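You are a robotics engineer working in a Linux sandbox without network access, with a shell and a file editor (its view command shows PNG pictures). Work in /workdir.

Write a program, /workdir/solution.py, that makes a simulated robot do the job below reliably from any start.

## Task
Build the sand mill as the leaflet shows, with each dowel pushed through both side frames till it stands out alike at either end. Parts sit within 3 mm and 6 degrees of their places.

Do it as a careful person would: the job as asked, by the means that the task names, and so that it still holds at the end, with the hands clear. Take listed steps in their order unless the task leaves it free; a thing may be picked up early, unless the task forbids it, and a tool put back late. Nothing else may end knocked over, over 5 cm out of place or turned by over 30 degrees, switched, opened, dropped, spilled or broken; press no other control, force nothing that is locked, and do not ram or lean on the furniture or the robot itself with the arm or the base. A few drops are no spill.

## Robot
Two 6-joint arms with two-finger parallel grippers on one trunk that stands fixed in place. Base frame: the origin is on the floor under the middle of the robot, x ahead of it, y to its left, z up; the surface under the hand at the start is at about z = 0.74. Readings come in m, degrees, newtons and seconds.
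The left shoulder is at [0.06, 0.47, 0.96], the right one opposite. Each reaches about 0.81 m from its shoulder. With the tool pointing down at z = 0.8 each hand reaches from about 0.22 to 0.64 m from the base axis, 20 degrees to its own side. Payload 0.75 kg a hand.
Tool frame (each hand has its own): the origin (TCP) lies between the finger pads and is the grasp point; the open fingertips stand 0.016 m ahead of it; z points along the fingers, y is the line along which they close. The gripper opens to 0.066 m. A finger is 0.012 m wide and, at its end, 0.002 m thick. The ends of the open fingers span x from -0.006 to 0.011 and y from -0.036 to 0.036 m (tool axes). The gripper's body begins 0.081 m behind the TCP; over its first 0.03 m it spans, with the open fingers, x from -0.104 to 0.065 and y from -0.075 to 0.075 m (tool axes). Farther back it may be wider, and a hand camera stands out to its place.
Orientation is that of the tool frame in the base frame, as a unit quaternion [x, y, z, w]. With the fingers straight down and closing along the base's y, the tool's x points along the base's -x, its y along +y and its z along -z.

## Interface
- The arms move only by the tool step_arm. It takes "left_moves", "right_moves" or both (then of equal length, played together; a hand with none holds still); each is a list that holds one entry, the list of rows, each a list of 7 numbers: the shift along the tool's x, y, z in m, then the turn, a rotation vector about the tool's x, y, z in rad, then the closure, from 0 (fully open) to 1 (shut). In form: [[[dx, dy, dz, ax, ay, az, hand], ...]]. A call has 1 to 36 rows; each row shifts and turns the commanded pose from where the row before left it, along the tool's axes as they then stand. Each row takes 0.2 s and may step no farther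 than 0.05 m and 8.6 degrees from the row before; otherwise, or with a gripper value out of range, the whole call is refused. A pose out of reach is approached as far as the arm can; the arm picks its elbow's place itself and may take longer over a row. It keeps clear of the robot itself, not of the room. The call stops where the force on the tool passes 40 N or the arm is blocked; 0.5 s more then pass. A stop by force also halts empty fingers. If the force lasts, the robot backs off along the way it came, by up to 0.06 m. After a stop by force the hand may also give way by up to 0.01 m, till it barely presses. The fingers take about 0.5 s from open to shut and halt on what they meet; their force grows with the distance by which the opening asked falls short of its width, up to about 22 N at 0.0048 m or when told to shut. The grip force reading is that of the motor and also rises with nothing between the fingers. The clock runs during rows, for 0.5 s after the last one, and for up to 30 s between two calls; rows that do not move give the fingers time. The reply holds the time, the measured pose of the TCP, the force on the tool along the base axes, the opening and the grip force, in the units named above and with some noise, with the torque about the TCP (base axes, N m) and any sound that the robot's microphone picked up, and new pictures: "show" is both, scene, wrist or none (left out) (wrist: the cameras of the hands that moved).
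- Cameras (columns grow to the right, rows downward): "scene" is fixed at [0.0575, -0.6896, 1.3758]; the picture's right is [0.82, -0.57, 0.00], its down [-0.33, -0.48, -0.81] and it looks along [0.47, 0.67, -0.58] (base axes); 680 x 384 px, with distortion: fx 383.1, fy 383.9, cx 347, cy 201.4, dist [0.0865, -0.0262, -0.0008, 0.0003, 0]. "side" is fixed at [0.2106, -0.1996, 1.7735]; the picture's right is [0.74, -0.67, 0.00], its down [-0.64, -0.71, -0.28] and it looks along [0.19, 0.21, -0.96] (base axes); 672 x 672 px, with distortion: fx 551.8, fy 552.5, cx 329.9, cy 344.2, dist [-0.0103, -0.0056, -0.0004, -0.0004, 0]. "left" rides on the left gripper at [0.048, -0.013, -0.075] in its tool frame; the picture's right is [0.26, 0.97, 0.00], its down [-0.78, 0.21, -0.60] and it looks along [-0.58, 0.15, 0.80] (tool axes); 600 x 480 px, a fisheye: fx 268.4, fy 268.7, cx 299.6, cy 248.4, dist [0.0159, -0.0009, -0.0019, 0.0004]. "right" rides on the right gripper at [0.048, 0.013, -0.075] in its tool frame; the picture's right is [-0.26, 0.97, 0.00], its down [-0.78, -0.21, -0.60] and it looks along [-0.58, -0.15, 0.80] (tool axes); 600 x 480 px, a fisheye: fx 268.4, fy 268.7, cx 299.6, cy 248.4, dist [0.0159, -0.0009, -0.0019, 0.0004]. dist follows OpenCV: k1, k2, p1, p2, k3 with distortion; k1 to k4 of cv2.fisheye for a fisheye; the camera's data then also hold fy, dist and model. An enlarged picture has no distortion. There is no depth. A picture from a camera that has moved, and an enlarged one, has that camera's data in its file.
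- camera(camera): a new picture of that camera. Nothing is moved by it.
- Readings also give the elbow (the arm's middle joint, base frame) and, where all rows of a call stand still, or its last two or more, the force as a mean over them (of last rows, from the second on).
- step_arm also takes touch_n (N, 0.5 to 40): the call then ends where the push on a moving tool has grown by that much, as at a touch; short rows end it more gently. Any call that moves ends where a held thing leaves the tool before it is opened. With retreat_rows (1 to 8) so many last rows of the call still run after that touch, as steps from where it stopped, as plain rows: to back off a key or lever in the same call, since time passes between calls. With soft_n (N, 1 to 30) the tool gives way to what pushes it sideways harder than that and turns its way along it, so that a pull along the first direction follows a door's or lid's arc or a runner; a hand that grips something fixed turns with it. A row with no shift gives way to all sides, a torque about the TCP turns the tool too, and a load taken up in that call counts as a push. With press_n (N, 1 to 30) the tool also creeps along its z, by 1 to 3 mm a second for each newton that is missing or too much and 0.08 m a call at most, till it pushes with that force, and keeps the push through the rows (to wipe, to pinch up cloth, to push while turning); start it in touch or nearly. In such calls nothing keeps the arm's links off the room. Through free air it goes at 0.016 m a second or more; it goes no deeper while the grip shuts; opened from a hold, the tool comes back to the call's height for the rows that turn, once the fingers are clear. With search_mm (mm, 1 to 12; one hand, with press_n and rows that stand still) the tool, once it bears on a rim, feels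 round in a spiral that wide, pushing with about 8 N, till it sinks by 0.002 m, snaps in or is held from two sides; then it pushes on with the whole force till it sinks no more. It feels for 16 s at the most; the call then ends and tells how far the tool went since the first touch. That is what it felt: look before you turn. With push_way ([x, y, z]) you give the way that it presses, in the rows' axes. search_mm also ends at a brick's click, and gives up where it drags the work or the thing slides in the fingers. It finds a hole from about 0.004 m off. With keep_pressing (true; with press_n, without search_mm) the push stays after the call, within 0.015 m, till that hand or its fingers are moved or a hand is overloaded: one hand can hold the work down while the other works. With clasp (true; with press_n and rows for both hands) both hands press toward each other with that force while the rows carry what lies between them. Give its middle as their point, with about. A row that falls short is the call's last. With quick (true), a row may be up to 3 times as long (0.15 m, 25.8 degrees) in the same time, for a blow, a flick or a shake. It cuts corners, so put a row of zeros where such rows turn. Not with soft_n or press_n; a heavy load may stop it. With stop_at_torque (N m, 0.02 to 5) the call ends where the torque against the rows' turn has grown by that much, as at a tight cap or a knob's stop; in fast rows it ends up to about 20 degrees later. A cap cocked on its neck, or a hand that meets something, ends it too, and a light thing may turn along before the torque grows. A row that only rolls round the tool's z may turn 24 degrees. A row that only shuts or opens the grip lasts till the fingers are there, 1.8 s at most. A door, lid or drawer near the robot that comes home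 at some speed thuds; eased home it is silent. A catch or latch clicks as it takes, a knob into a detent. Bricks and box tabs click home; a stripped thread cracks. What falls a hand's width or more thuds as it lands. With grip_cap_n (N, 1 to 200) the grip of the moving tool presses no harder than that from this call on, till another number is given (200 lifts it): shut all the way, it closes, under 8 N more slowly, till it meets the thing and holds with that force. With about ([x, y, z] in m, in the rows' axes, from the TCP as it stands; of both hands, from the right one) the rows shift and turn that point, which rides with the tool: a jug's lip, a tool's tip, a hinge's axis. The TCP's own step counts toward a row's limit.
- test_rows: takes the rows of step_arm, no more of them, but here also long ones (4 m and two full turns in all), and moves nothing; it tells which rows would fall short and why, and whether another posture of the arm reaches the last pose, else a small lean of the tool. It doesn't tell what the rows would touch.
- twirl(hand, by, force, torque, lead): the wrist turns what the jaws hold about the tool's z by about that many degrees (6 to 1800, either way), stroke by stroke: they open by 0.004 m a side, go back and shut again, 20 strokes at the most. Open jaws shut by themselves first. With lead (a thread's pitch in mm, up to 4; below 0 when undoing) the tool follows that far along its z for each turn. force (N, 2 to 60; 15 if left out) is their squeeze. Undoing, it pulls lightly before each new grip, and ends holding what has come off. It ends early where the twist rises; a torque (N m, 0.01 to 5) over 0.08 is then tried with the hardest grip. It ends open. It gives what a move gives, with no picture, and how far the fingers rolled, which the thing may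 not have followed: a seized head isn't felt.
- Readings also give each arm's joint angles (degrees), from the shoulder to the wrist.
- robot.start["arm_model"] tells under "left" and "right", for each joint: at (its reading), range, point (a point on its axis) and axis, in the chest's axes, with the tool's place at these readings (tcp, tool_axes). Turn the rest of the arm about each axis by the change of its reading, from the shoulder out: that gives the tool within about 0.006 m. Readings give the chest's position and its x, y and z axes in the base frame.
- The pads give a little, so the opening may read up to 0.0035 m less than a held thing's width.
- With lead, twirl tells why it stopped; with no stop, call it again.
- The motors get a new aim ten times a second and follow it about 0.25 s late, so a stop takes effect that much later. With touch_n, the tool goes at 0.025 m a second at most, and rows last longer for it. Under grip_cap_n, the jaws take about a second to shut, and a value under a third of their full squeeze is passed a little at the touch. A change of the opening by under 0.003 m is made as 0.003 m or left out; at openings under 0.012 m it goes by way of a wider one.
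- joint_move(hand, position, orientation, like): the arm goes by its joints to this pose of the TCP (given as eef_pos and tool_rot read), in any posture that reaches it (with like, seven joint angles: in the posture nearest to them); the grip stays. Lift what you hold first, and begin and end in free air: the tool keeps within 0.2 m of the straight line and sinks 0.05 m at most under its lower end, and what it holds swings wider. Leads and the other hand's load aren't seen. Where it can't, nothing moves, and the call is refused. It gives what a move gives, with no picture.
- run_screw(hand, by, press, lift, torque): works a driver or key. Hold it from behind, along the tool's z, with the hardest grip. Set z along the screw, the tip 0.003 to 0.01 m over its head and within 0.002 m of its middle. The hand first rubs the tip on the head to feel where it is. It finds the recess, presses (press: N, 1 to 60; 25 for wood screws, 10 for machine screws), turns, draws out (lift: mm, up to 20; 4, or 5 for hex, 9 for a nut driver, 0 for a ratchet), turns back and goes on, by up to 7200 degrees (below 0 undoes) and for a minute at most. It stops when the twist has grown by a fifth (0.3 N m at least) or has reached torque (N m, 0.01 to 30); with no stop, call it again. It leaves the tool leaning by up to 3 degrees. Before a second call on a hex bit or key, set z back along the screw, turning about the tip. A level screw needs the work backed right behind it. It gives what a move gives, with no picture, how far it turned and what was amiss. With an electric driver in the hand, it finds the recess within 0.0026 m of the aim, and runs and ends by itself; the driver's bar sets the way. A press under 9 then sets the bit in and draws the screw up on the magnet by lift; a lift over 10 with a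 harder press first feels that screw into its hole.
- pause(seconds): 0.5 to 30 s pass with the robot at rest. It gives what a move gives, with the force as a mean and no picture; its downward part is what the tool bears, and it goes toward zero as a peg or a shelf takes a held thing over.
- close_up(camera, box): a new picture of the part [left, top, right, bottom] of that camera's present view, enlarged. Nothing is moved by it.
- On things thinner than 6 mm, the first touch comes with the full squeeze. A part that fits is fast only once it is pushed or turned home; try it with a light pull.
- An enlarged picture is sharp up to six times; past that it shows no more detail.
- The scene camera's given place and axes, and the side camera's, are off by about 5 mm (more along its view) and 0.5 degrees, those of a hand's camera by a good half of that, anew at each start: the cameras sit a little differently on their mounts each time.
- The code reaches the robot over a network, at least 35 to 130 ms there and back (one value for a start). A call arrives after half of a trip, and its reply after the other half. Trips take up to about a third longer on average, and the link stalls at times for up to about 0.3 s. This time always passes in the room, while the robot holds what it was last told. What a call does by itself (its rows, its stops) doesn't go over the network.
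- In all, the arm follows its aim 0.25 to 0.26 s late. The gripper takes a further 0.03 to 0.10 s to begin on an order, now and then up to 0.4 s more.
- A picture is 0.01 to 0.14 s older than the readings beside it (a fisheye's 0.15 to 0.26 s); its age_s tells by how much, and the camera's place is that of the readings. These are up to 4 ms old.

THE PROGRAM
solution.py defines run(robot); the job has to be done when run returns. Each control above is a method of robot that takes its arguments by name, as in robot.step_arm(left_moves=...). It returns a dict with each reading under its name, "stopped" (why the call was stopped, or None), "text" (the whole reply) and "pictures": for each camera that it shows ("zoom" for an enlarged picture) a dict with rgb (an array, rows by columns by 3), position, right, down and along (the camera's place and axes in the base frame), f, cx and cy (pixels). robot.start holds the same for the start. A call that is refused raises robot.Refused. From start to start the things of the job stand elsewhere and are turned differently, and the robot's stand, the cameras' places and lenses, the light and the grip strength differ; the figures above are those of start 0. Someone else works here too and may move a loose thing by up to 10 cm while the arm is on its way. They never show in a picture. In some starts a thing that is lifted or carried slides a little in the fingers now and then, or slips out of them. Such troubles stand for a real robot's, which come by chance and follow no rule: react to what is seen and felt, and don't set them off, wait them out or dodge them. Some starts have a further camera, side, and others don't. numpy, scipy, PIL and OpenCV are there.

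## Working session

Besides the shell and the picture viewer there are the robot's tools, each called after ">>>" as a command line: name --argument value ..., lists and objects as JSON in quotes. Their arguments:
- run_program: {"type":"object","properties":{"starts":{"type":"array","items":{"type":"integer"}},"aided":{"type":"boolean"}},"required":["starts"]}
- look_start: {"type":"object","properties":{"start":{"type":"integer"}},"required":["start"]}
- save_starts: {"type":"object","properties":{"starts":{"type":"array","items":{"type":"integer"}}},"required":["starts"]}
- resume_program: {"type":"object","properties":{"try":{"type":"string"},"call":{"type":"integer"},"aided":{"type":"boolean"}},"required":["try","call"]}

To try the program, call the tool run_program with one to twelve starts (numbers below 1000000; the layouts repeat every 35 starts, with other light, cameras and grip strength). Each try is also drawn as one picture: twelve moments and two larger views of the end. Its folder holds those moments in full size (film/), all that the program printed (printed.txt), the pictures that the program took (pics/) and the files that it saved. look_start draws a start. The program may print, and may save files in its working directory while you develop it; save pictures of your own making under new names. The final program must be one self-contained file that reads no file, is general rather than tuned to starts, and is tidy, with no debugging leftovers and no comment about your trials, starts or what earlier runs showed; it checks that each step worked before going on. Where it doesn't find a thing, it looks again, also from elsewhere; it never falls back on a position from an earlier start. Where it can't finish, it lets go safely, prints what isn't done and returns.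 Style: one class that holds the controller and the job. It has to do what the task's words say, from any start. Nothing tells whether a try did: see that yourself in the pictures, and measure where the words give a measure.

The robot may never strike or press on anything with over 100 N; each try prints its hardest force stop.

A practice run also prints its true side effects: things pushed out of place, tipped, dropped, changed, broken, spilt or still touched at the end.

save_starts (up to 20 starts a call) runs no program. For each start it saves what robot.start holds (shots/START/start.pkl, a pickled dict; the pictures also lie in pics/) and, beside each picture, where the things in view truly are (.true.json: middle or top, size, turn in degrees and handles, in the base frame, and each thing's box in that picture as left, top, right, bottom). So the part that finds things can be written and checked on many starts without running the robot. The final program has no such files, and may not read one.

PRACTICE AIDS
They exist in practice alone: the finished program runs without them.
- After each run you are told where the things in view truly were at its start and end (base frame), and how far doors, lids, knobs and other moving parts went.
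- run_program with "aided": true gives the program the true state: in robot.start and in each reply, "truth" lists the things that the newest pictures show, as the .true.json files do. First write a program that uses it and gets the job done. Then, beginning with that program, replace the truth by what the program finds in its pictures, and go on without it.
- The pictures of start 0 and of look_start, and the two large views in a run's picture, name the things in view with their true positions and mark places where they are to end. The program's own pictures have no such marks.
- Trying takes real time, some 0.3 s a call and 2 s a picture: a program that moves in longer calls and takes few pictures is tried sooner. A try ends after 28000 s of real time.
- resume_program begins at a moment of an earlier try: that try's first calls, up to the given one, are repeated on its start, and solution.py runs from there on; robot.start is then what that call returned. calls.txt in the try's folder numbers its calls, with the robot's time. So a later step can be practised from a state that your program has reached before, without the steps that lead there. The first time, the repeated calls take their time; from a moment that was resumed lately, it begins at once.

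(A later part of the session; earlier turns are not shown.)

```bash
cd /workdir && cat src/i_job.py
```

```text
    # ------------------------------------------------------------ the job

    def across_frames(self, x, z):
        """The pose midway between the frames at a place of their outline, its y leading through both."""
        a, b = (apply(self.place(name), np.array([x, 0, z]) * MM) for name in self.frames)
        base = self.place("base")[:3, :3]
        y = unit(a - b) * np.sign((a - b) @ base[:, 1])
        ahead = unit(np.cross(y, base[:, 2]))
        return pose((a + b) / 2, np.column_stack([ahead, y, np.cross(ahead, y)]))

    def turn_costs(self, hand, goal, away):
        """The turns that leave the held part as it is, and how hard it is to set it in each."""
        name = self.held(hand)
        turns, short = symmetries(self.kind[name], 5), shift(y=-SHORT * (name in self.dowels))
        tools = self.bring(hand, goal @ turns @ short)
        cost = self.efforts(hand, tools, self.opening[hand] + 1, self.scatter(hand, tools), self.obstacles(but=[name]), away)
        if np.isinf(cost.min()):
            self.hold[hand] = None
            raise Setback(f"the {name} lies badly in the fingers")
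        order = np.argsort(cost)[:np.isfinite(cost).sum()]
        return turns[order], cost[order]

    def offset(self, name, goal, way):
        """How far the part's leading end is beside its line into the goal, and how far it has to go."""
        points = SHAPES[self.kind[name]]["points"]
        ahead = points @ goal[:3, :3].T @ way
        points = points[ahead > ahead.max() - 13 * MM]
        rest = apply(goal, points) - apply(self.place(name), points)
        return norm(rest - np.outer(rest @ way, way)).max() / MM, (rest @ way).max() / MM

    def bring(self, hand, goal):
        """The pose of the tool at which the held part is at the goal."""
        return goal @ inv(self.local[self.held(hand)])

    def jostled(self, mm=0.7, lean=0.3):
        """Allows for the mill having given way to a touch: it slides, and its frames lean in their slots."""
        self.loosen("base", spread((mm, mm, 0.05), (0.03, 0.03, 0.4 * mm)))
        together, coupled = np.zeros(len(self.cover)), self.parent["deck"] == "base"
        for name in self.kind:
            if self.parent[name] == "base" and name != "tray":
                slide = adjoint(inv(self.local[name])) @ np.r_[-Y * self.local[name][2, 3] * DEG, 0, 0, 0]
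                together[self.block[name]] = own = (LEANING if name in self.frames else slide) * lean
                self.loosen(name, spread(0.1, 0.05) * (name not in self.frames) + np.outer(own, own) * (0.02 if coupled else 0.5))
        self.cover += np.outer(together, together)

    def line_up(self, hand, goal, way, distance, mates, mouth=None):
        """Brings the held part in line with the goal, that many millimetres before it, as both cameras see it."""
        name = self.held(hand)
        for _ in range(4):
            self.line(hand, self.bring(hand, pose(-distance * MM * way) @ goal()), 0.3)
            self.loosen(name, self.slip(name, 0.5, 1))
            before = self.offset(name, goal(), way)[0]
            if not any([self.look(eye, *mates, name, at=mouth)[-1] for eye in (OTHER[hand], hand)]):
                raise Setback(f"the {name} has slipped", name)
            say('   lined up',before,self.offset(name, goal(), way))
            if self.offset(name, goal(), way)[0] < 1.5:
                return

    def advance(self, hand, goal, depth, way=-Z):
        """Moves the held part that way to the goal; False if it is stopped. Around the mouth, which lies so many
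        millimetres before the goal, it goes in small steps, and it enters only in line."""
        name, stalls, waits = self.held(hand), 0, 0
        aside, left = self.offset(name, goal(), way)
        least = left
        while left > 1.2 and stalls < 3:
            wait = depth - 1 < left < depth + 6 and aside > 1.0 and waits < 6
            step = max(0, left - 14, min(left - 3, depth + 3) if left > depth - 4 else 0)
            to_go = max(left, depth + 2) if wait else step - 2 * stalls
            self.line(hand, self.bring(hand, pose(-to_go * MM * way) @ goal()), 0.12, to_go > depth - 2 and not stalls)
            aside, left = self.offset(name, goal(), way)
            waits, stalls, least = waits + wait, 0 if wait or least - left > 1 else stalls + 1, min(least, left)
            say('   advance %.1f -> %.1f aside %.1f'%(to_go,left,aside),self.reply[hand+'_ft_force'])
        return left < 3

    def mill(self):
        """The parts that a dowel is measured against."""
        return ["base", *(name for name in (*self.frames, "deck") if name in self.fitted)]

    def aligned(self, name, goal):
        """The goal for a round part, turned about its axis as the part is."""
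        return goal @ nearest(symmetries(self.kind[name], 1), inv(goal) @ self.place(name))

    def to_go(self, dowel):
        """How many millimetres a dowel that has entered its hole is short of its place."""
        return -(inv(self.fitted[dowel]()) @ self.place(dowel))[1, 3] / MM

    def thread(self, dowel):
        """Takes in that a dowel's axis leads through the holes that it has passed."""
        for y in (-25, 25):
            hole = (inv(self.place(dowel)) @ self.fitted[dowel]() @ shift(y=y))[:3, 3]
            if abs(hole[1]) < 45 * MM:
                self.assume((adjoint(pose(-hole)) @ self.rates(dowel, "base"))[[0, 2]], hole[::2], 0.3 * MM)

    def track(self, hand):
        """Measures the held dowel and the mill, either of which may have given way."""
        name = self.held(hand)
        self.jostled(0.7, 1.2)
        self.loosen(name, self.slip(name, 0.5, 2))
        for eye in (OTHER[hand], hand):
            self.look(eye, *self.mill(), name)
        if name in self.fitted:
            self.thread(name)

    def enter(self, hand, goal):
        """Brings the held dowel's tip into the hole of the nearer frame."""
        name, way = self.held(hand), goal()[:3, 1]
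        self.limit_grip(hand, LIGHT_GRIP)
        for _ in range(5):
            self.line_up(hand, goal, way, 81, self.mill(), apply(goal(), -0.028 * Y))
            self.advance(hand, lambda: goal() @ shift(y=-70.5), 5.5, way)
            self.track(hand)
            aside, left = self.offset(name, goal(), way)
            say('   ENTERED',aside,left)
            if aside < 2.5 and left < 73.5:
                self.fitted[name] = goal
                return
        raise Setback(f"the {name} doesn't find its hole")

    def centre(self, hand, goal):
        """Holds a wheel in line with the holes, its hub close behind the nearer frame: leaning with the push, that
        frame would clamp the dowel. It is held a little high, since the frames lift easily."""
        wheel, way = self.held(hand), goal()[:3, 1]
        self.loosen(wheel, self.slip(wheel, 0.2, 1))
        self.look(hand, *self.mill(), wheel)
        along = (self.place("base") - goal())[:3, 3] @ way - HUB_REACH * MM
        place = pose(along * way + 0.5 * MM * Z) @ self.aligned(wheel, goal())
        for tolerance in np.arange(0.6, 1.2, 0.05):
            off = np.abs((place - self.place(wheel))[:3, 3] @ self.place("base")[:3, :3] * [1, 0.7, 1]).max()
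            if off < tolerance * MM and self.resting[hand] is not None:
                break
            self.line(hand, self.bring(hand, place), 0.12, wheel not in self.fitted, True)
        say('   centred',round(tolerance,2),mmdeg(inv(self.place("base"))@self.place(wheel)@inv(place)@pose(place[:3,3],self.place("base")[:3,:3]))[3:],(self.place(wheel)-place)[:3,3]@self.place("base")[:3,:3]/MM)

    def regrip(self, hand, way):
        """Takes a new hold of a wheel that hangs on its dowel, so that it lies as the dowel wants it."""
        wheel = self.held(hand)
        pushed = (self.place(wheel) - self.place("base"))[:3, 3] @ way + HUB_REACH * MM
        if pushed > 0.8 * MM:
            self.line(hand, pose(-pushed * way) @ self.place(hand), 0.12, False)
        self.set_opening(hand, self.opening[hand] + 4)
        self.set_opening(hand, 0, 6)
        self.loosen(wheel, self.slip(wheel, 1.5, 3))
        say('   regripped',pushed/MM,self.opening[hand])

    def leading(self, hand):
        """Gives the tool's pose, turned as it is now, for a place of the held dowel's rear end."""
        name = self.held(hand)
        turn = pose(turn=(inv(self.fitted[name]()) @ self.place(hand))[:3, :3])
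        return lambda to_go, x=0, z=0: (self.fitted[name]() @ shift(x, -40 - to_go, z) @ turn
                                        @ pose(-apply(self.local[name], -0.04 * Y)))

    def depth(self, dowel, frame):
        """How many millimetres a dowel's tip has come into the nearer (0) or the farther (1) frame."""
        goal = self.fitted[dowel]()
        middles = sorted((inv(goal) @ self.place(name) @ shift(z=(inv(self.place(name)) @ goal)[2, 3] / MM))[1, 3] for name in self.frames)
        return 51 - self.to_go(dowel) - middles[frame] / MM

    def circle(self, hand, lead, start, end, radius):
        """Leads the held dowel's rear end once round its axis, going from one depth to another."""
        share = np.linspace(0, 1, 9)[1:]
        self.play(hand, lead(start + (end - start) * share, radius * np.sin(7 * share), radius * np.cos(7 * share)))

    def feed(self, hand, depth):
        """Pushes the held dowel on, a little at a time, till its tip is so many millimetres deep in the far frame. The
        hand only leads its rear end. Where it gets no farther, it backs off and aims anew, and then circles as it goes."""
        name, other, lead = self.held(hand), OTHER[hand], self.leading(hand)
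        goal, wheel = self.fitted[name], self.held(other)

        def left():
            return depth - self.depth(name, 1)

        def progress():
            return (self.place(name) - self.place("base"))[:3, 3] @ goal()[:3, 1] / MM

        stalls, start = 0, progress()
        farthest = start
        while left() > (2.5 if stalls else 1):
            if stalls >= len(CIRCLES):
                raise Setback(f"the {name} doesn't go through")
            if stalls in (3, 6):
                self.circle(hand, lead, self.to_go(name), self.to_go(name) + 2.5, 4)
            if stalls:
                self.line(hand, lead(self.to_go(name) + 2.5 * (stalls not in (3, 6))), 0.12, False)
                self.track(hand)
            waiting = self.to_go(name)
            for _ in range(6 if stalls or farthest == start else 0):
                if norm((lead(self.to_go(name)) - self.place(hand))[:3, 3]) > 0.7 * MM:
                    self.line(hand, lead(waiting), 0.12, False)
            if wheel and stalls % 2 and waiting < 58:
                self.regrip(other, goal()[:3, 1])
            elif wheel and (stalls or waiting > 66):
                self.centre(other, lambda: goal() @ about(1, 60 * stalls) @ shift(0.7 * (stalls > 2)))
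            for _ in range(3):
                before = self.to_go(name)
                if CIRCLES[stalls]:
                    self.circle(hand, lead, before, before - 4, CIRCLES[stalls])
                else:
                    self.line(hand, lead(before - min(3.5, left() + 1.5)), 0.12, False)
                say('   feed r%.1f'%CIRCLES[stalls],mmdeg(inv(goal())@self.place(name)@shift(y=-40))+[0,40,0,0,0,0],self.reply[hand+'_ft_force'],self.reply[OTHER[hand]+'_ft_force'])
                if left() < 0 or self.to_go(name) > before - 1.8:
                    break
            self.track(hand)
            say('   FED',stalls,'left %.1f'%left(),mmdeg(inv(goal())@self.place(name))[[0,1,2,3,5]],wheel and np.round((self.place(wheel)-goal())[:3,3]@self.place("base")[:3,:3]/MM,1),np.round([self.lean(f) for f in self.frames],1),mmdeg(self.place('base'))[[0,1,5]])
            stalls, farthest = 0 if progress() > farthest + 1.5 else stalls + 1, max(farthest, progress())
            if wheel and self.to_go(name) < 64:
                self.fitted[wheel] = goal

    def pull_out(self, hand):
        """Draws the held dowel back out of the nearer frame, and works it loose where it sticks. Its rear end is held
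        low, since the frame leans after it."""
        name, lead, stalls = self.held(hand), self.leading(hand), 0
        self.limit_grip(hand, LIGHT_GRIP)

        def low(to_go, x=0, z=0):
            return shift(z=-3) @ lead(to_go, x, z)

        while self.depth(name, 0) > -3 and stalls < 7:
            before, start = self.depth(name, 0), self.to_go(name)
            if stalls % 2:
                self.circle(hand, low, start, start + 4, 2 + stalls / 2)
            self.line(hand, low(start + 5), 0.12, False)
            self.track(hand)
            stalls += self.depth(name, 0) > before - 2
            say('   pulled',stalls,self.to_go(name),self.depth(name,0),mmdeg(self.place('base'))[[0,1,5]])
        self.limit_grip(hand, 200)
        if self.depth(name, 0) < 0:
            del self.fitted[name]
            self.fitted.pop(self.held(OTHER[hand]), None)

    def seat(self, name, target, depth, mates, parent, force=4):
        """Sets a part straight down into its place, which it enters by that many millimetres."""
        away = (depth + 20) * MM * Z
        self.empty_hands(but=name)
        hand = self.fetch(name, self.worth(name, target()[None], away))
        turn = self.turn_costs(hand, target(), away)[0][0]
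        tools = self.bring(hand, shift(z=[0, depth + 20]) @ target() @ turn)
        self.clear_for(hand, tools, None)
        self.go(hand, self.joints(hand, tools[1]))
        self.check_hold(hand)
        self.watch(OTHER[hand], apply(target(), SHAPES[self.kind[name]]["points"].mean(0) / 2), [name, *mates],
                   hand_shapes(hand, tools[0], self.opening[hand] + SLACK))
        if self.look(OTHER[hand], *mates, name, close=True)[0] is False:
            raise Setback(f"the {mates[0]} isn't where it was", mates[0])
        for _ in range(3):
            self.line_up(hand, lambda: target() @ turn, -Z, depth + 6, mates)
            if self.advance(hand, lambda: target() @ turn, depth):
                self.press(hand, -force * Z)
            self.jostled()
            self.loosen(name, self.slip(name, 2, 1.5))
            for eye in (hand, OTHER[hand]):
                self.look(eye, *mates, name)
            if self.offset(name, target() @ turn, -Z)[1] < 3:
                break
            self.line(hand, shift(z=8) @ self.place(hand), 0.15, False)
        else:
            self.hold[hand] = None
            raise Setback(f"the {name} didn't go in")
        self.let_go(hand, parent, steady=target() @ turn if name in self.frames else None)
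        self.fitted[name] = target
        self.jostled(0.7, 1.5)
        self.look(OTHER[hand], *mates, name, close=True)
        self.check_seat(name)
        if name in self.frames:
            lean = exp(-self.lean(name) * LEANING)
            self.add(name, "base", inv(self.place("base")) @ target() @ lean, spread(0.15, 0.08) + np.outer(LEANING, LEANING))
        self.settle()
< truncated lines 268-302 >
...y=-20)))
        roll_costs = roll_costs + 0.3 * np.abs(pushing - self.q[pusher]).max(1)
        best = (np.inf,)
        for turn, cost in zip(*self.turn_costs(holder, target, 0.06 * Z)):
            shapes = [s for tool in self.bring(holder, shift(z=[0, 40]) @ target @ turn) for s in hand_shapes(holder, tool, 52)]
            total = cost + roll_costs + 3 * np.maximum(1 - self.gaps(pusher, pushing, boxes_of(shapes), 11) / 0.04, 0) ** 2
            if total.min() < best[0]:
                best = (total.min(), turn, rolls[total.argmin()])
        return best[1:]

    def axle(self, dowel, hole, wheel):
        """Holds a wheel between the frames and pushes a dowel through all three."""
        def target():
            return self.across_frames(*HOLES[hole])

        holder, pusher = self.holder, OTHER[self.holder]
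        if (self.held(holder), self.hold.get(holder), self.held(pusher), self.hold.get(pusher)) != (wheel, 0, dowel, 0):
            self.take_up(dowel, wheel, target)
        turn, roll = self.pair(target())
        way = (target() @ roll)[:3, 1]

        def goal():
            return target() @ roll

        def waiting():
            return pose(-MM * way) @ target() @ turn

        self.go(pusher, self.joints(pusher, self.bring(pusher, goal() @ shift(y=-110))))
        self.check_hold(pusher)
        self.go(holder, self.joints(holder, self.bring(holder, self.across_frames(0, 165) @ turn)))
        self.check_hold(holder)
        self.look(holder, *self.mill())
        if abs(self.worst_lean()) > 2:
            raise Setback("the frames lean")
        self.line_up(holder, waiting, -Z, 62, self.mill())
        self.advance(holder, lambda: shift(z=26) @ waiting(), 14)
        self.line(pusher, self.bring(pusher, goal() @ shift(y=-88)), 0.3)
        self.loosen(wheel, self.slip(wheel, 1, 2))
        for eye in (pusher, holder):
            self.look(eye, *self.mill(), wheel, at=self.place(wheel)[:3, 3])
        if not self.advance(holder, waiting, 40):
            raise Setback(f"the {wheel} wheel didn't go in")
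        self.limit_grip(holder, LIGHT_GRIP)
        self.centre(holder, goal)
        self.enter(pusher, goal)
        self.push_home(pusher)
        self.settle()

    def sweep(self, hand, way, length):
        """The room that a hand needs to go on that way for so many millimetres."""
        return [shape for share in (0.5, 1)
                for shape in hand_shapes(hand, pose(share * length * MM * way) @ self.place(hand), 24)]

    def push_home(self, hand):
        """Pushes a dowel up to the far frame and through it, and the rest of the way with the fingertips.
        A wheel is held till the dowel lies in both frames: let go sooner, it would cock and clamp the dowel."""
        name, other = self.held(hand), OTHER[hand]
        wheel, goal = self.held(other), self.fitted[name]
        if wheel:
            self.feed(hand, 5)
            self.let_go(other, "base", 110)
            self.limit_grip(other, 200)
            self.brace(other, goal()[:3, 1], name, self.sweep(hand, goal()[:3, 1], 30))
            self.track(hand)
        self.feed(hand, -4)
        self.feed(hand, 7)
        status(self)
        self.let_go(hand, "base", 25)
        self.limit_grip(hand, 200)
        self.jostled(0.7, 1)
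        self.loosen(name, spread((0.3, 1.5, 0.3), 0.5))
        self.nudge(name, [hand], braced=True)

    def resume(self, dowel):
        """Takes hold again of a dowel that is only part of the way in, and pushes it home."""
        target, left = self.fitted[dowel], abs(self.to_go(dowel))
        turns = symmetries("dowel", 5)
        turns = turns[turns[:, 1, 1] * self.to_go(dowel) > 0]
        way, tools = (target() @ turns[0])[:3, 1], target() @ turns @ PUSHING
        costs = {hand: self.efforts(hand, tools, 10, 0, self.obstacles(but=[dowel]), left * MM * way) for hand in HANDS}
        hand = min(HANDS, key=lambda h: costs[h].min())
        if np.isinf(costs[hand].min()):
            raise Setback(f"the end of the {dowel} is out of reach")
        roll = turns[costs[hand].argmin()]
        turn = nearest(symmetries("dowel", 5), inv(self.place(dowel)) @ target() @ roll)
        self.grip(hand, dowel, 0, turn @ HOLDS["dowel"]["tool"][0])
        self.fitted[dowel] = lambda: target() @ roll
        self.limit_grip(hand, LIGHT_GRIP)
        self.line(hand, self.bring(hand, self.aligned(dowel, target() @ roll @ shift(y=-left))), 0.12, False)
        wheel = dict(zip(self.dowels, WHEELS)).get(dowel)
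        if wheel is None:
            self.brace(OTHER[hand], way, dowel, self.sweep(hand, way, left))
        elif wheel in self.fitted:
            self.catch(OTHER[hand], wheel, target(), self.sweep(hand, way, left - SHORT))
        else:
            self.pull_out(hand)
            raise Setback(f"the {dowel} has missed its wheel")
        self.track(hand)
        self.push_home(hand)

    def catch(self, hand, wheel, target, keep_clear):
        """Takes hold again of a wheel that hangs on its dowel."""
        self.add(wheel, "base", inv(self.place("base")) @ self.aligned(wheel, target), spread((1, 2, 1), (2, 15, 2)))
        grasps = symmetries(wheel, 5) @ HOLDS[wheel]["tool"][0]
        tools, boxes = self.place(wheel) @ grasps, self.obstacles(but=[wheel], more=keep_clear)
        costs = self.efforts(hand, tools, 38, self.scatter(hand, tools), boxes, 0.06 * Z)
        if np.isinf(costs.min()):
            raise Setback(f"the {wheel} wheel is hard to get at")
        tool = tools[costs.argmin()]
        above = self.joints(hand, tool @ shift(z=-np.arange(110, 59, -10)))
        self.set_opening(hand, FULL_OPENING)
        self.go(hand, above[np.isfinite(strain(above)).argmax()], False)
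        self.look(hand, *self.mill(), wheel, at=target[:3, 3])
        self.grip(hand, wheel, 0, nearest(grasps, inv(self.place(wheel)) @ tool))
        self.limit_grip(hand, LIGHT_GRIP)

    def lean(self, frame):
        return (inv(self.place("base")) @ self.place(frame))[1, 2] / DEG

    def worst_lean(self):
        return max(map(self.lean, self.frames), key=abs) if {*NAMES["frame"]} <= {*self.fitted} else 0

    def worst_dowel(self):
        """How many millimetres the dowel is off its place that is the farthest off, and its name."""
        return max(((abs(self.to_go(name)), name) for name in self.dowels if name in self.fitted), default=(0, None))

    def vagueness(self, name):
        """How far, in millimetres, a fitted part's ends may be from where they are thought to be in the mill."""
        kind = self.kind[name]
        scale = np.repeat([1, norm(SHAPES[kind]["points"]).max()], 3)
        if HOLDS[kind]["axis"] is not None:
            scale[3 + HOLDS[kind]["axis"]] = 0
        return np.sqrt((np.diag(self.doubt(name, "base")) * scale ** 2).max()) / MM

    def examine(self, *names):
        """Measures fitted parts against the base, from new places as long as one of them is in doubt."""
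        for hand in HANDS:
            self.look(hand, "base", *names)
        for hand in HANDS * 2 + (None,):
            for name in {*names} & {*self.dowels}:
                self.thread(name)
            vague = [name for name in names if self.vagueness(name) > 0.8]
            say('   vague',[(n,round(self.vagueness(n),2)) for n in names])
            if not vague:
                return
            if hand is None:
                raise Setback(f"the {vague[0]} isn't where it was put", vague[0])
            self.watch(hand, apply(self.place(vague[0]), SHAPES[self.kind[vague[0]]]["points"]).mean(0), ["base", *vague])
            self.look(hand, "base", *names, close=True)

    def brace_plan(self, hand, way, watched=None, keep_clear=()):
        """The cost, the tool's pose on the base, and the opening with which a hand would brace the mill."""
        base = self.place("base")
        tools, openings, cost = BRACES["deck" in self.fitted]
        tools = about(2, 180 * (way @ base[:3, 1] < 0)) @ tools
        beside = self.beside(way) @ base @ tools
        cost = self.efforts(hand, beside, openings - SLACK, cost, self.obstacles(more=keep_clear), 0 * Z)
        cost += 0.3 * np.nan_to_num(np.abs(self.joints(hand, beside) - self.q[hand]).max(1))
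        for k in np.flatnonzero(np.isfinite(cost)) if watched else ():
            gap = self.gaps(hand, self.joints(hand, beside[k]), boxes_of(keep_clear), openings[k])
            cost[k] += 4 * max(1 - gap / 0.04, 0) ** 2 - 0.4 * self.insight(hand, beside[k], watched)
        return cost.min(), tools[cost.argmin()], openings[cost.argmin()]

    def beside(self, way):
        """The shift that takes bracing fingers clear of frames which lean that way."""
        lean = max(self.lean(name) * np.sign(way @ self.place("base")[:3, 1]) for name in self.frames)
        return pose((5 * MM + 0.16 * DEG * (lean if "deck" in self.fitted else max(lean, 0))) * way)

    def brace(self, hand, way, watched=None, keep_clear=(), beyond=0):
        """Stands the frames upright and holds them against a push that way: leaning, they would clamp a dowel.
        Frames that a dowel keeps splayed come parallel if they are pushed some millimetres beyond, to their stops."""
        cost, tool, opening = self.brace_plan(hand, way, watched, keep_clear)
        if np.isinf(cost):
            raise Setback(f"the {hand} hand can't steady the frames")
        if not watched:
            self.clear_for(hand, self.place("base") @ tool @ shift(z=[0, -45]), opening)
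        self.set_opening(hand, opening)
        self.go(hand, self.joints(hand, self.beside(way) @ self.place("base") @ tool @ shift(z=-45)), not watched)
        self.look(hand, *self.mill())
        for back in (18, 0):
            self.line(hand, self.beside(way) @ self.place("base") @ tool @ shift(z=-back), 0.3)
        if beyond:
            self.line(hand, pose(-beyond * MM * way) @ self.place("base") @ tool, 0.1, False)
        self.line(hand, self.place("base") @ tool, 0.1, False)
        self.stand_firm(hand, self.place("base") @ tool)
        self.jostled(0.4, 2.5)
        for name in self.frames:
            change = self.lean(name) + beyond / 2.6 * np.sign(way @ self.place("base")[:3, 1])
            if change * way @ self.place("base")[:3, 1] > 0:
                self.assume(self.rates(name, "base")[3:4], [change * DEG], DEG)
        self.look(hand, *self.mill())
        say('   braced',mmdeg(inv(self.place("base") @ tool)@self.place(hand)),'lean',[round(self.lean(f),1) for f in self.frames])

    def unbrace(self, hand, way):
        self.line(hand, pose(4 * MM * way) @ self.place(hand) @ shift(z=-3), 0.15)
        self.draw_back(hand, 45)
        self.jostled(0.3, 1.5)

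    def nudge(self, dowel, hands=HANDS, braced=False):
        """Pushes a dowel by its end, with shut fingertips, till it stands out alike. Gripped, it would bind."""
        target, sign = self.fitted[dowel], np.sign(self.to_go(dowel))
        way, turns = sign * target()[:3, 1], symmetries("dowel", 5)
        tips = (turns[turns[:, 1, 1] * sign > 0, None] @ FINGERTIPS).reshape(-1, 4, 4)

        def tool(to_go, tip):
            return pose(-to_go * MM * way) @ target() @ tip

        def left():
            return sign * self.to_go(dowel)

        costs = {hand: self.efforts(hand, tool(0, tips), -SLACK, 0, self.obstacles(but=[dowel]), (left() + 15) * MM * way)
                 + np.nan_to_num(np.abs(self.joints(hand, tool(0, tips)) - self.q[hand]).max(1)) * (4 if braced else 0.3)
                 for hand in hands}
        hand = min(hands, key=lambda h: costs[h].min())
        if np.isinf(costs[hand].min()):
            raise Setback(f"the end of the {dowel} is out of reach")
        tip, mates = tips[costs[hand].argmin()], ["base", *self.frames, dowel]
        self.set_opening(hand, 0)
        self.go(hand, self.joints(hand, tool(left() + 15, tip)), not braced)
        if not braced:
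            self.brace(OTHER[hand], way, dowel, self.sweep(hand, way, left() + 15))
        for eye in (OTHER[hand], hand):
            self.look(eye, *mates, at=apply(self.place(dowel), np.zeros(3)) if eye != hand else None)
        self.trim(hand, tool(left() + 4, tip), 1.0)
        for _ in range(10):
            say('   nudge left',left(),mmdeg(inv(tool(left(),tip))@self.place(hand)),'lean',[round(self.lean(f),1) for f in self.frames],self.reply[hand+'_ft_force'])
            if left() < 0.7:
                break
            self.line(hand, tool(max(left() - 8, 0.25 * left() - 0.5), tip), 0.1, False)
            pushed = max((self.place(hand) - tool(left(), tip))[:3, 3] @ way, 0)
            self.local[dowel] = inv(self.place("base")) @ pose(pushed * way) @ self.place(dowel)
            self.jostled(0.4, 0.7)
            self.loosen(dowel, spread((0.2, 1, 0.2), 0.2))
            for eye in (OTHER[hand], hand):
                self.look(eye, *mates)
        self.line(hand, tool(20, tip), 0.3)
        self.unbrace(OTHER[hand], way)

    def settle(self):
        """Sees to it that the frames stand upright and the dowels stand out alike."""
        for attempt in range(10):
            self.examine(*(name for name in self.fitted if name in (*self.frames, *self.dowels, "deck")))
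            status(self)
            off, dowel = self.worst_dowel()
            if off > 23:
                self.resume(dowel)
            elif abs(self.worst_lean()) > 1.3:
                way = np.sign(self.worst_lean()) * self.place("base")[:3, 1]
                hand = min(HANDS, key=lambda h: self.brace_plan(h, way)[0])
                splayed = dowel and np.ptp([self.lean(name) for name in self.frames]) > 1.5 and attempt % 3 == 1
                self.brace(hand, way, beyond=8 if splayed and "deck" not in self.fitted else 0)
                self.unbrace(hand, way)
            elif off > 1.7:
                self.nudge(dowel)
            else:
                return
        raise Setback("the mill doesn't come straight")

    def pin(self, dowel, hole):
        """Pushes a dowel through the tabs above the deck."""
        def target():
            return self.across_frames(*HOLES[hole])

        self.empty_hands(but=dowel)
        self.clear_site()
        _, hand, way, _ = self.push_plan(self.place("base"), hole, HANDS, self.obstacles(but=[dowel]))
        if hand is None:
            raise Setback(f"there is no room to push the {dowel} in")
        self.fetch(dowel, self.first_hold(dowel, target(), 0.1 * way, [hand]))
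        rolls, costs = self.turn_costs(hand, target(), 0.1 * way)
        roll = rolls[np.argmin(costs + 10 * ((target() @ rolls)[:, :3, 1] @ way < 0))]
        tools = self.bring(hand, target() @ roll @ shift(y=[0, -50, -100]))
        self.clear_for(hand, tools, None)
        self.go(hand, self.joints(hand, tools[2]))
        self.check_hold(hand)
        way = (target() @ roll)[:3, 1]
        self.brace(OTHER[hand], way, "deck", self.sweep(hand, way, 100))
        self.enter(hand, lambda: target() @ roll)
        self.push_home(hand)
        self.settle()
```

```bash
cd /workdir && sed -n 262,305p src/i_job.py; cat src/k_run.py
```

```text
        self.look(OTHER[hand], *mates, name, close=True)
        self.check_seat(name)
        if name in self.frames:
            lean = exp(-self.lean(name) * LEANING)
            self.add(name, "base", inv(self.place("base")) @ target() @ lean, spread(0.15, 0.08) + np.outer(LEANING, LEANING))
        self.settle()

    def check_seat(self, *names):
        self.examine(*names)
        for name in names:
            off = inv(self.fitted[name]()) @ self.place(name)
            if norm(off[:3, 3]) > 2.8 * MM or off[2, 2] < np.cos(5 * DEG):
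                del self.fitted[name]
                raise Setback(f"the {name} doesn't sit in its place")

    def first_hold(self, name, target, away, hands):
        value = self.worth(name, target @ shift(y=[-SHORT, SHORT] if name in self.dowels else [0]), away, hands)
        return {hand: np.where(np.arange(len(value[hand])) == 0, value[hand], np.inf) for hand in HANDS}

    def take_up(self, dowel, wheel, target):
        """Gets a dowel ready beside the mill, and then a wheel into the other hand."""
        holder, pusher, along = self.holder, OTHER[self.holder], 0.1 * target()[:3, 1]
        self.empty_hands(but=dowel)
        if self.parent[dowel] not in HANDS:
            self.review()
        self.clear_site()
        if not self.at_hand(wheel, holder):
            self.put_aside(wheel, holder)
        self.fetch(dowel, self.first_hold(dowel, target(), along, [pusher]))
        roll = self.turn_costs(pusher, target(), along)[0][0]
        self.go(pusher, self.joints(pusher, self.bring(pusher, target() @ roll @ shift(y=-110))))
        self.check_hold(pusher)
        self.fetch(wheel, self.first_hold(wheel, target(), 0.06 * Z, [holder]))
        if not self.held(pusher):
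            raise Setback(f"the {wheel} wheel is hard to get at")

    def pair(self, target):
        """The turns for the held wheel and the held dowel at which the two hands have the most room."""
        holder, pusher = self.holder, OTHER[self.holder]
        rolls, roll_costs = self.turn_costs(pusher, target, 0.1 * target[:3, 1])
        pushing = self.joints(pusher, self.bring(pusher, target @ rolls @ shift(y=-20)))
        roll_costs = roll_costs + 0.3 * np.abs(pushing - self.q[pusher]).max(1)
        best = (np.inf,)
        for turn, cost in zip(*self.turn_costs(holder, target, 0.06 * Z)):

    def assemble(self):
        """Does the steps of the leaflet that are still to do."""
        if self.missing(*HOLDS):
            self.survey()
        if not (self.fitted or self.dowels and np.allclose(self.site, self.place("base"), atol=0.03)):
            self.empty_hands(but="base")
            self.place_base()
            back = inv(self.place("base"))
            self.frames = sorted(NAMES["frame"], key=lambda name: self.place(name)[0, 3])
            self.dowels = sorted(NAMES["dowel"], key=lambda name: norm((back @ self.place(name))[:3, 3]))
            self.first_side = np.sign((back @ self.place(self.frames[0]))[1, 3])

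        def on(part, x=0, y=0, z=0):
            return lambda: self.place(part) @ shift(x, y, z)

        steps = [(self.seat, "tray", on("base", z=-12), 12, ["base"], "base"),
                 (self.seat, self.frames[0], on("base", y=25 * self.first_side), 11, ["base"], "base"),
                 (self.seat, self.frames[1], on("base", y=-25 * self.first_side), 11, ["base"], "base"),
                 (self.axle, self.dowels[0], "low axle", "yellow"),
                 (self.axle, self.dowels[1], "high axle", "red"),
                 (self.seat, "deck", lambda: self.across_frames(0, 140), 27, self.frames, "base"),
                 (self.pin, self.dowels[2], "low pin"),
                 (self.pin, self.dowels[3], "high pin"),
                 (self.seat, "hopper", on("deck", -14, 0, -6), 12, ["deck"], "deck"),
                 (self.seat, "sieve", on("hopper", z=37), 7, ["deck", "hopper"], "hopper")]
        for step, name, *details in steps:
            if name not in self.fitted:
                step(name, *details)
        self.check_seat("hopper", "sieve")

    # ------------------------------------------------------------ setbacks

    def withdraw(self, hand):
        """Takes a hand out of a narrow place, the way that it came."""
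        name = self.held(hand)
        if name in self.fitted and name in self.dowels and self.to_go(name) > 52:
            self.pull_out(hand)
        if name in self.fitted:
            return self.let_go(hand, "base", 30 if name in self.dowels else 110)
        if name is None:
            if self.closure[hand] == 1:
                self.set_opening(hand, self.opening[hand] + SLACK, 3)
            way = -self.place(hand)[:3, 2]
        elif name in self.dowels and self.gaps(hand, self.q[hand], boxes_of([(SITE, self.place("base"))])) < -0.04:
            way = -self.place(name)[:3, 1]
        else:
            way = Z
        tools = pose(np.arange(0, 0.121, 0.01)[:, None] * way) @ self.place(hand)
        q = self.joints(hand, tools)
        reach = np.isfinite(q).all(1).cumprod().sum()
        gaps = self.gaps(hand, q[:reach], self.obstacles(hand)).clip(max=0.015)
        if gaps.argmax():
            self.line(hand, tools[gaps.argmax()], 0.15, False)

    def empty_hands(self, but=None):
        """Sets down what the hands hold: properly if that can be done, else just as it is."""
        for hand in HANDS:
            name = self.held(hand)
            try:
                if name not in (None, but):
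                    self.put_aside(name, self.holder if name in WHEELS else None)
            except Setback:
                if self.dropped(hand) or self.parent[name] not in HANDS:
                    raise
                self.lay_down(self.parent[name])
                self.find(name)

    def dropped(self, hand):
        """Whether the part that a hand should hold is gone."""
        return bool(self.held(hand)) and self.opening[hand] < min(self.gripped[hand] / 3, 2)

    def recover(self, suspects, again):
        """After a setback: frees the hands, and finds out where everything is."""
        self.aim, self.firm = dict.fromkeys(HANDS), set()
        for hand in HANDS:
            self.limit_grip(hand, 200)
        self.take(self.robot.pause(seconds=1.0))
        self.lost.update(name for name in suspects if name in self.kind and self.parent[name] not in HANDS)
        for hand in filter(self.dropped, HANDS):
            name = self.held(hand)
            self.attach(name, "base" if name in self.fitted else None)
            self.loosen(name, self.jolt(name))
            if name not in self.fitted:
                self.local[name][2, 3] = TABLE_TOP
                self.lost.add(name)
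        for hand in sorted(HANDS, key=lambda hand: self.held(hand) not in self.dowels):
            self.withdraw(hand)
        for hand in HANDS:
            name = self.held(hand)
            if name in suspects:
                self.loosen(name, self.jolt(name))
                if not self.held(OTHER[hand]) and self.watch(OTHER[hand], self.place(name)[:3, 3], [name]):
                    self.look(OTHER[hand], name)
                again |= self.look(hand, name)[0] is False
        if self.fitted:
            self.jostled(2, 2)
        off, dowel = self.worst_dowel()
        if off > 23:
            self.loosen(dowel, spread(3, 6))
            self.thread(dowel)
        self.find_lost()
        if again or off > 3 or abs(self.worst_lean()) > 2:
            self.empty_hands()
        if not self.missing(*HOLDS) and not any(map(self.held, HANDS)):
            self.review()
            self.settle()

    def find_lost(self):
        while self.lost:
            name = min(self.lost)
            self.find(name)
            self.lost.discard(name)

    def build(self):
        """Builds the mill, and takes the work up again after setbacks. True if it is done."""
        setbacks = []
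        while sum(done == len(self.fitted) for done, _ in setbacks) < 8 and len(setbacks) < 25:
            try:
                if setbacks:
                    self.recover(setbacks[-1][1][1:], setbacks.count(setbacks[-1]) > 1)
                self.assemble()
                return True
            except (Setback, self.robot.Refused) as error:
                print("Setback:", error.args[0])
                say('SETBACK',error.args,[f.name for f in traceback.extract_tb(error.__traceback__)][1:])
                setbacks.append((len(self.fitted), error.args))
            except Failure as error:
                print("Giving up:", error)
                break
        return False

    def finish(self):
        """Sets down what the hands still hold, and takes them out of the way."""
        for step in (*(partial(self.withdraw, hand) for hand in HANDS), self.empty_hands,
                     *(partial(self.step_aside, hand) for hand in HANDS)):
            try:
                step()
            except (Setback, Failure, self.robot.Refused) as error:
                print("While clearing away:", error.args[0])


def run(robot):
    mill = SandMill(robot)
    done = mill.build()
    mill.finish()
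    if not done:
        parts = [name for kind in HOLDS for name in NAMES.get(kind, [kind]) if name not in ("base", *mill.fitted)]
        print("Not done:", ", ".join(parts) or "the last check of the mill")
```

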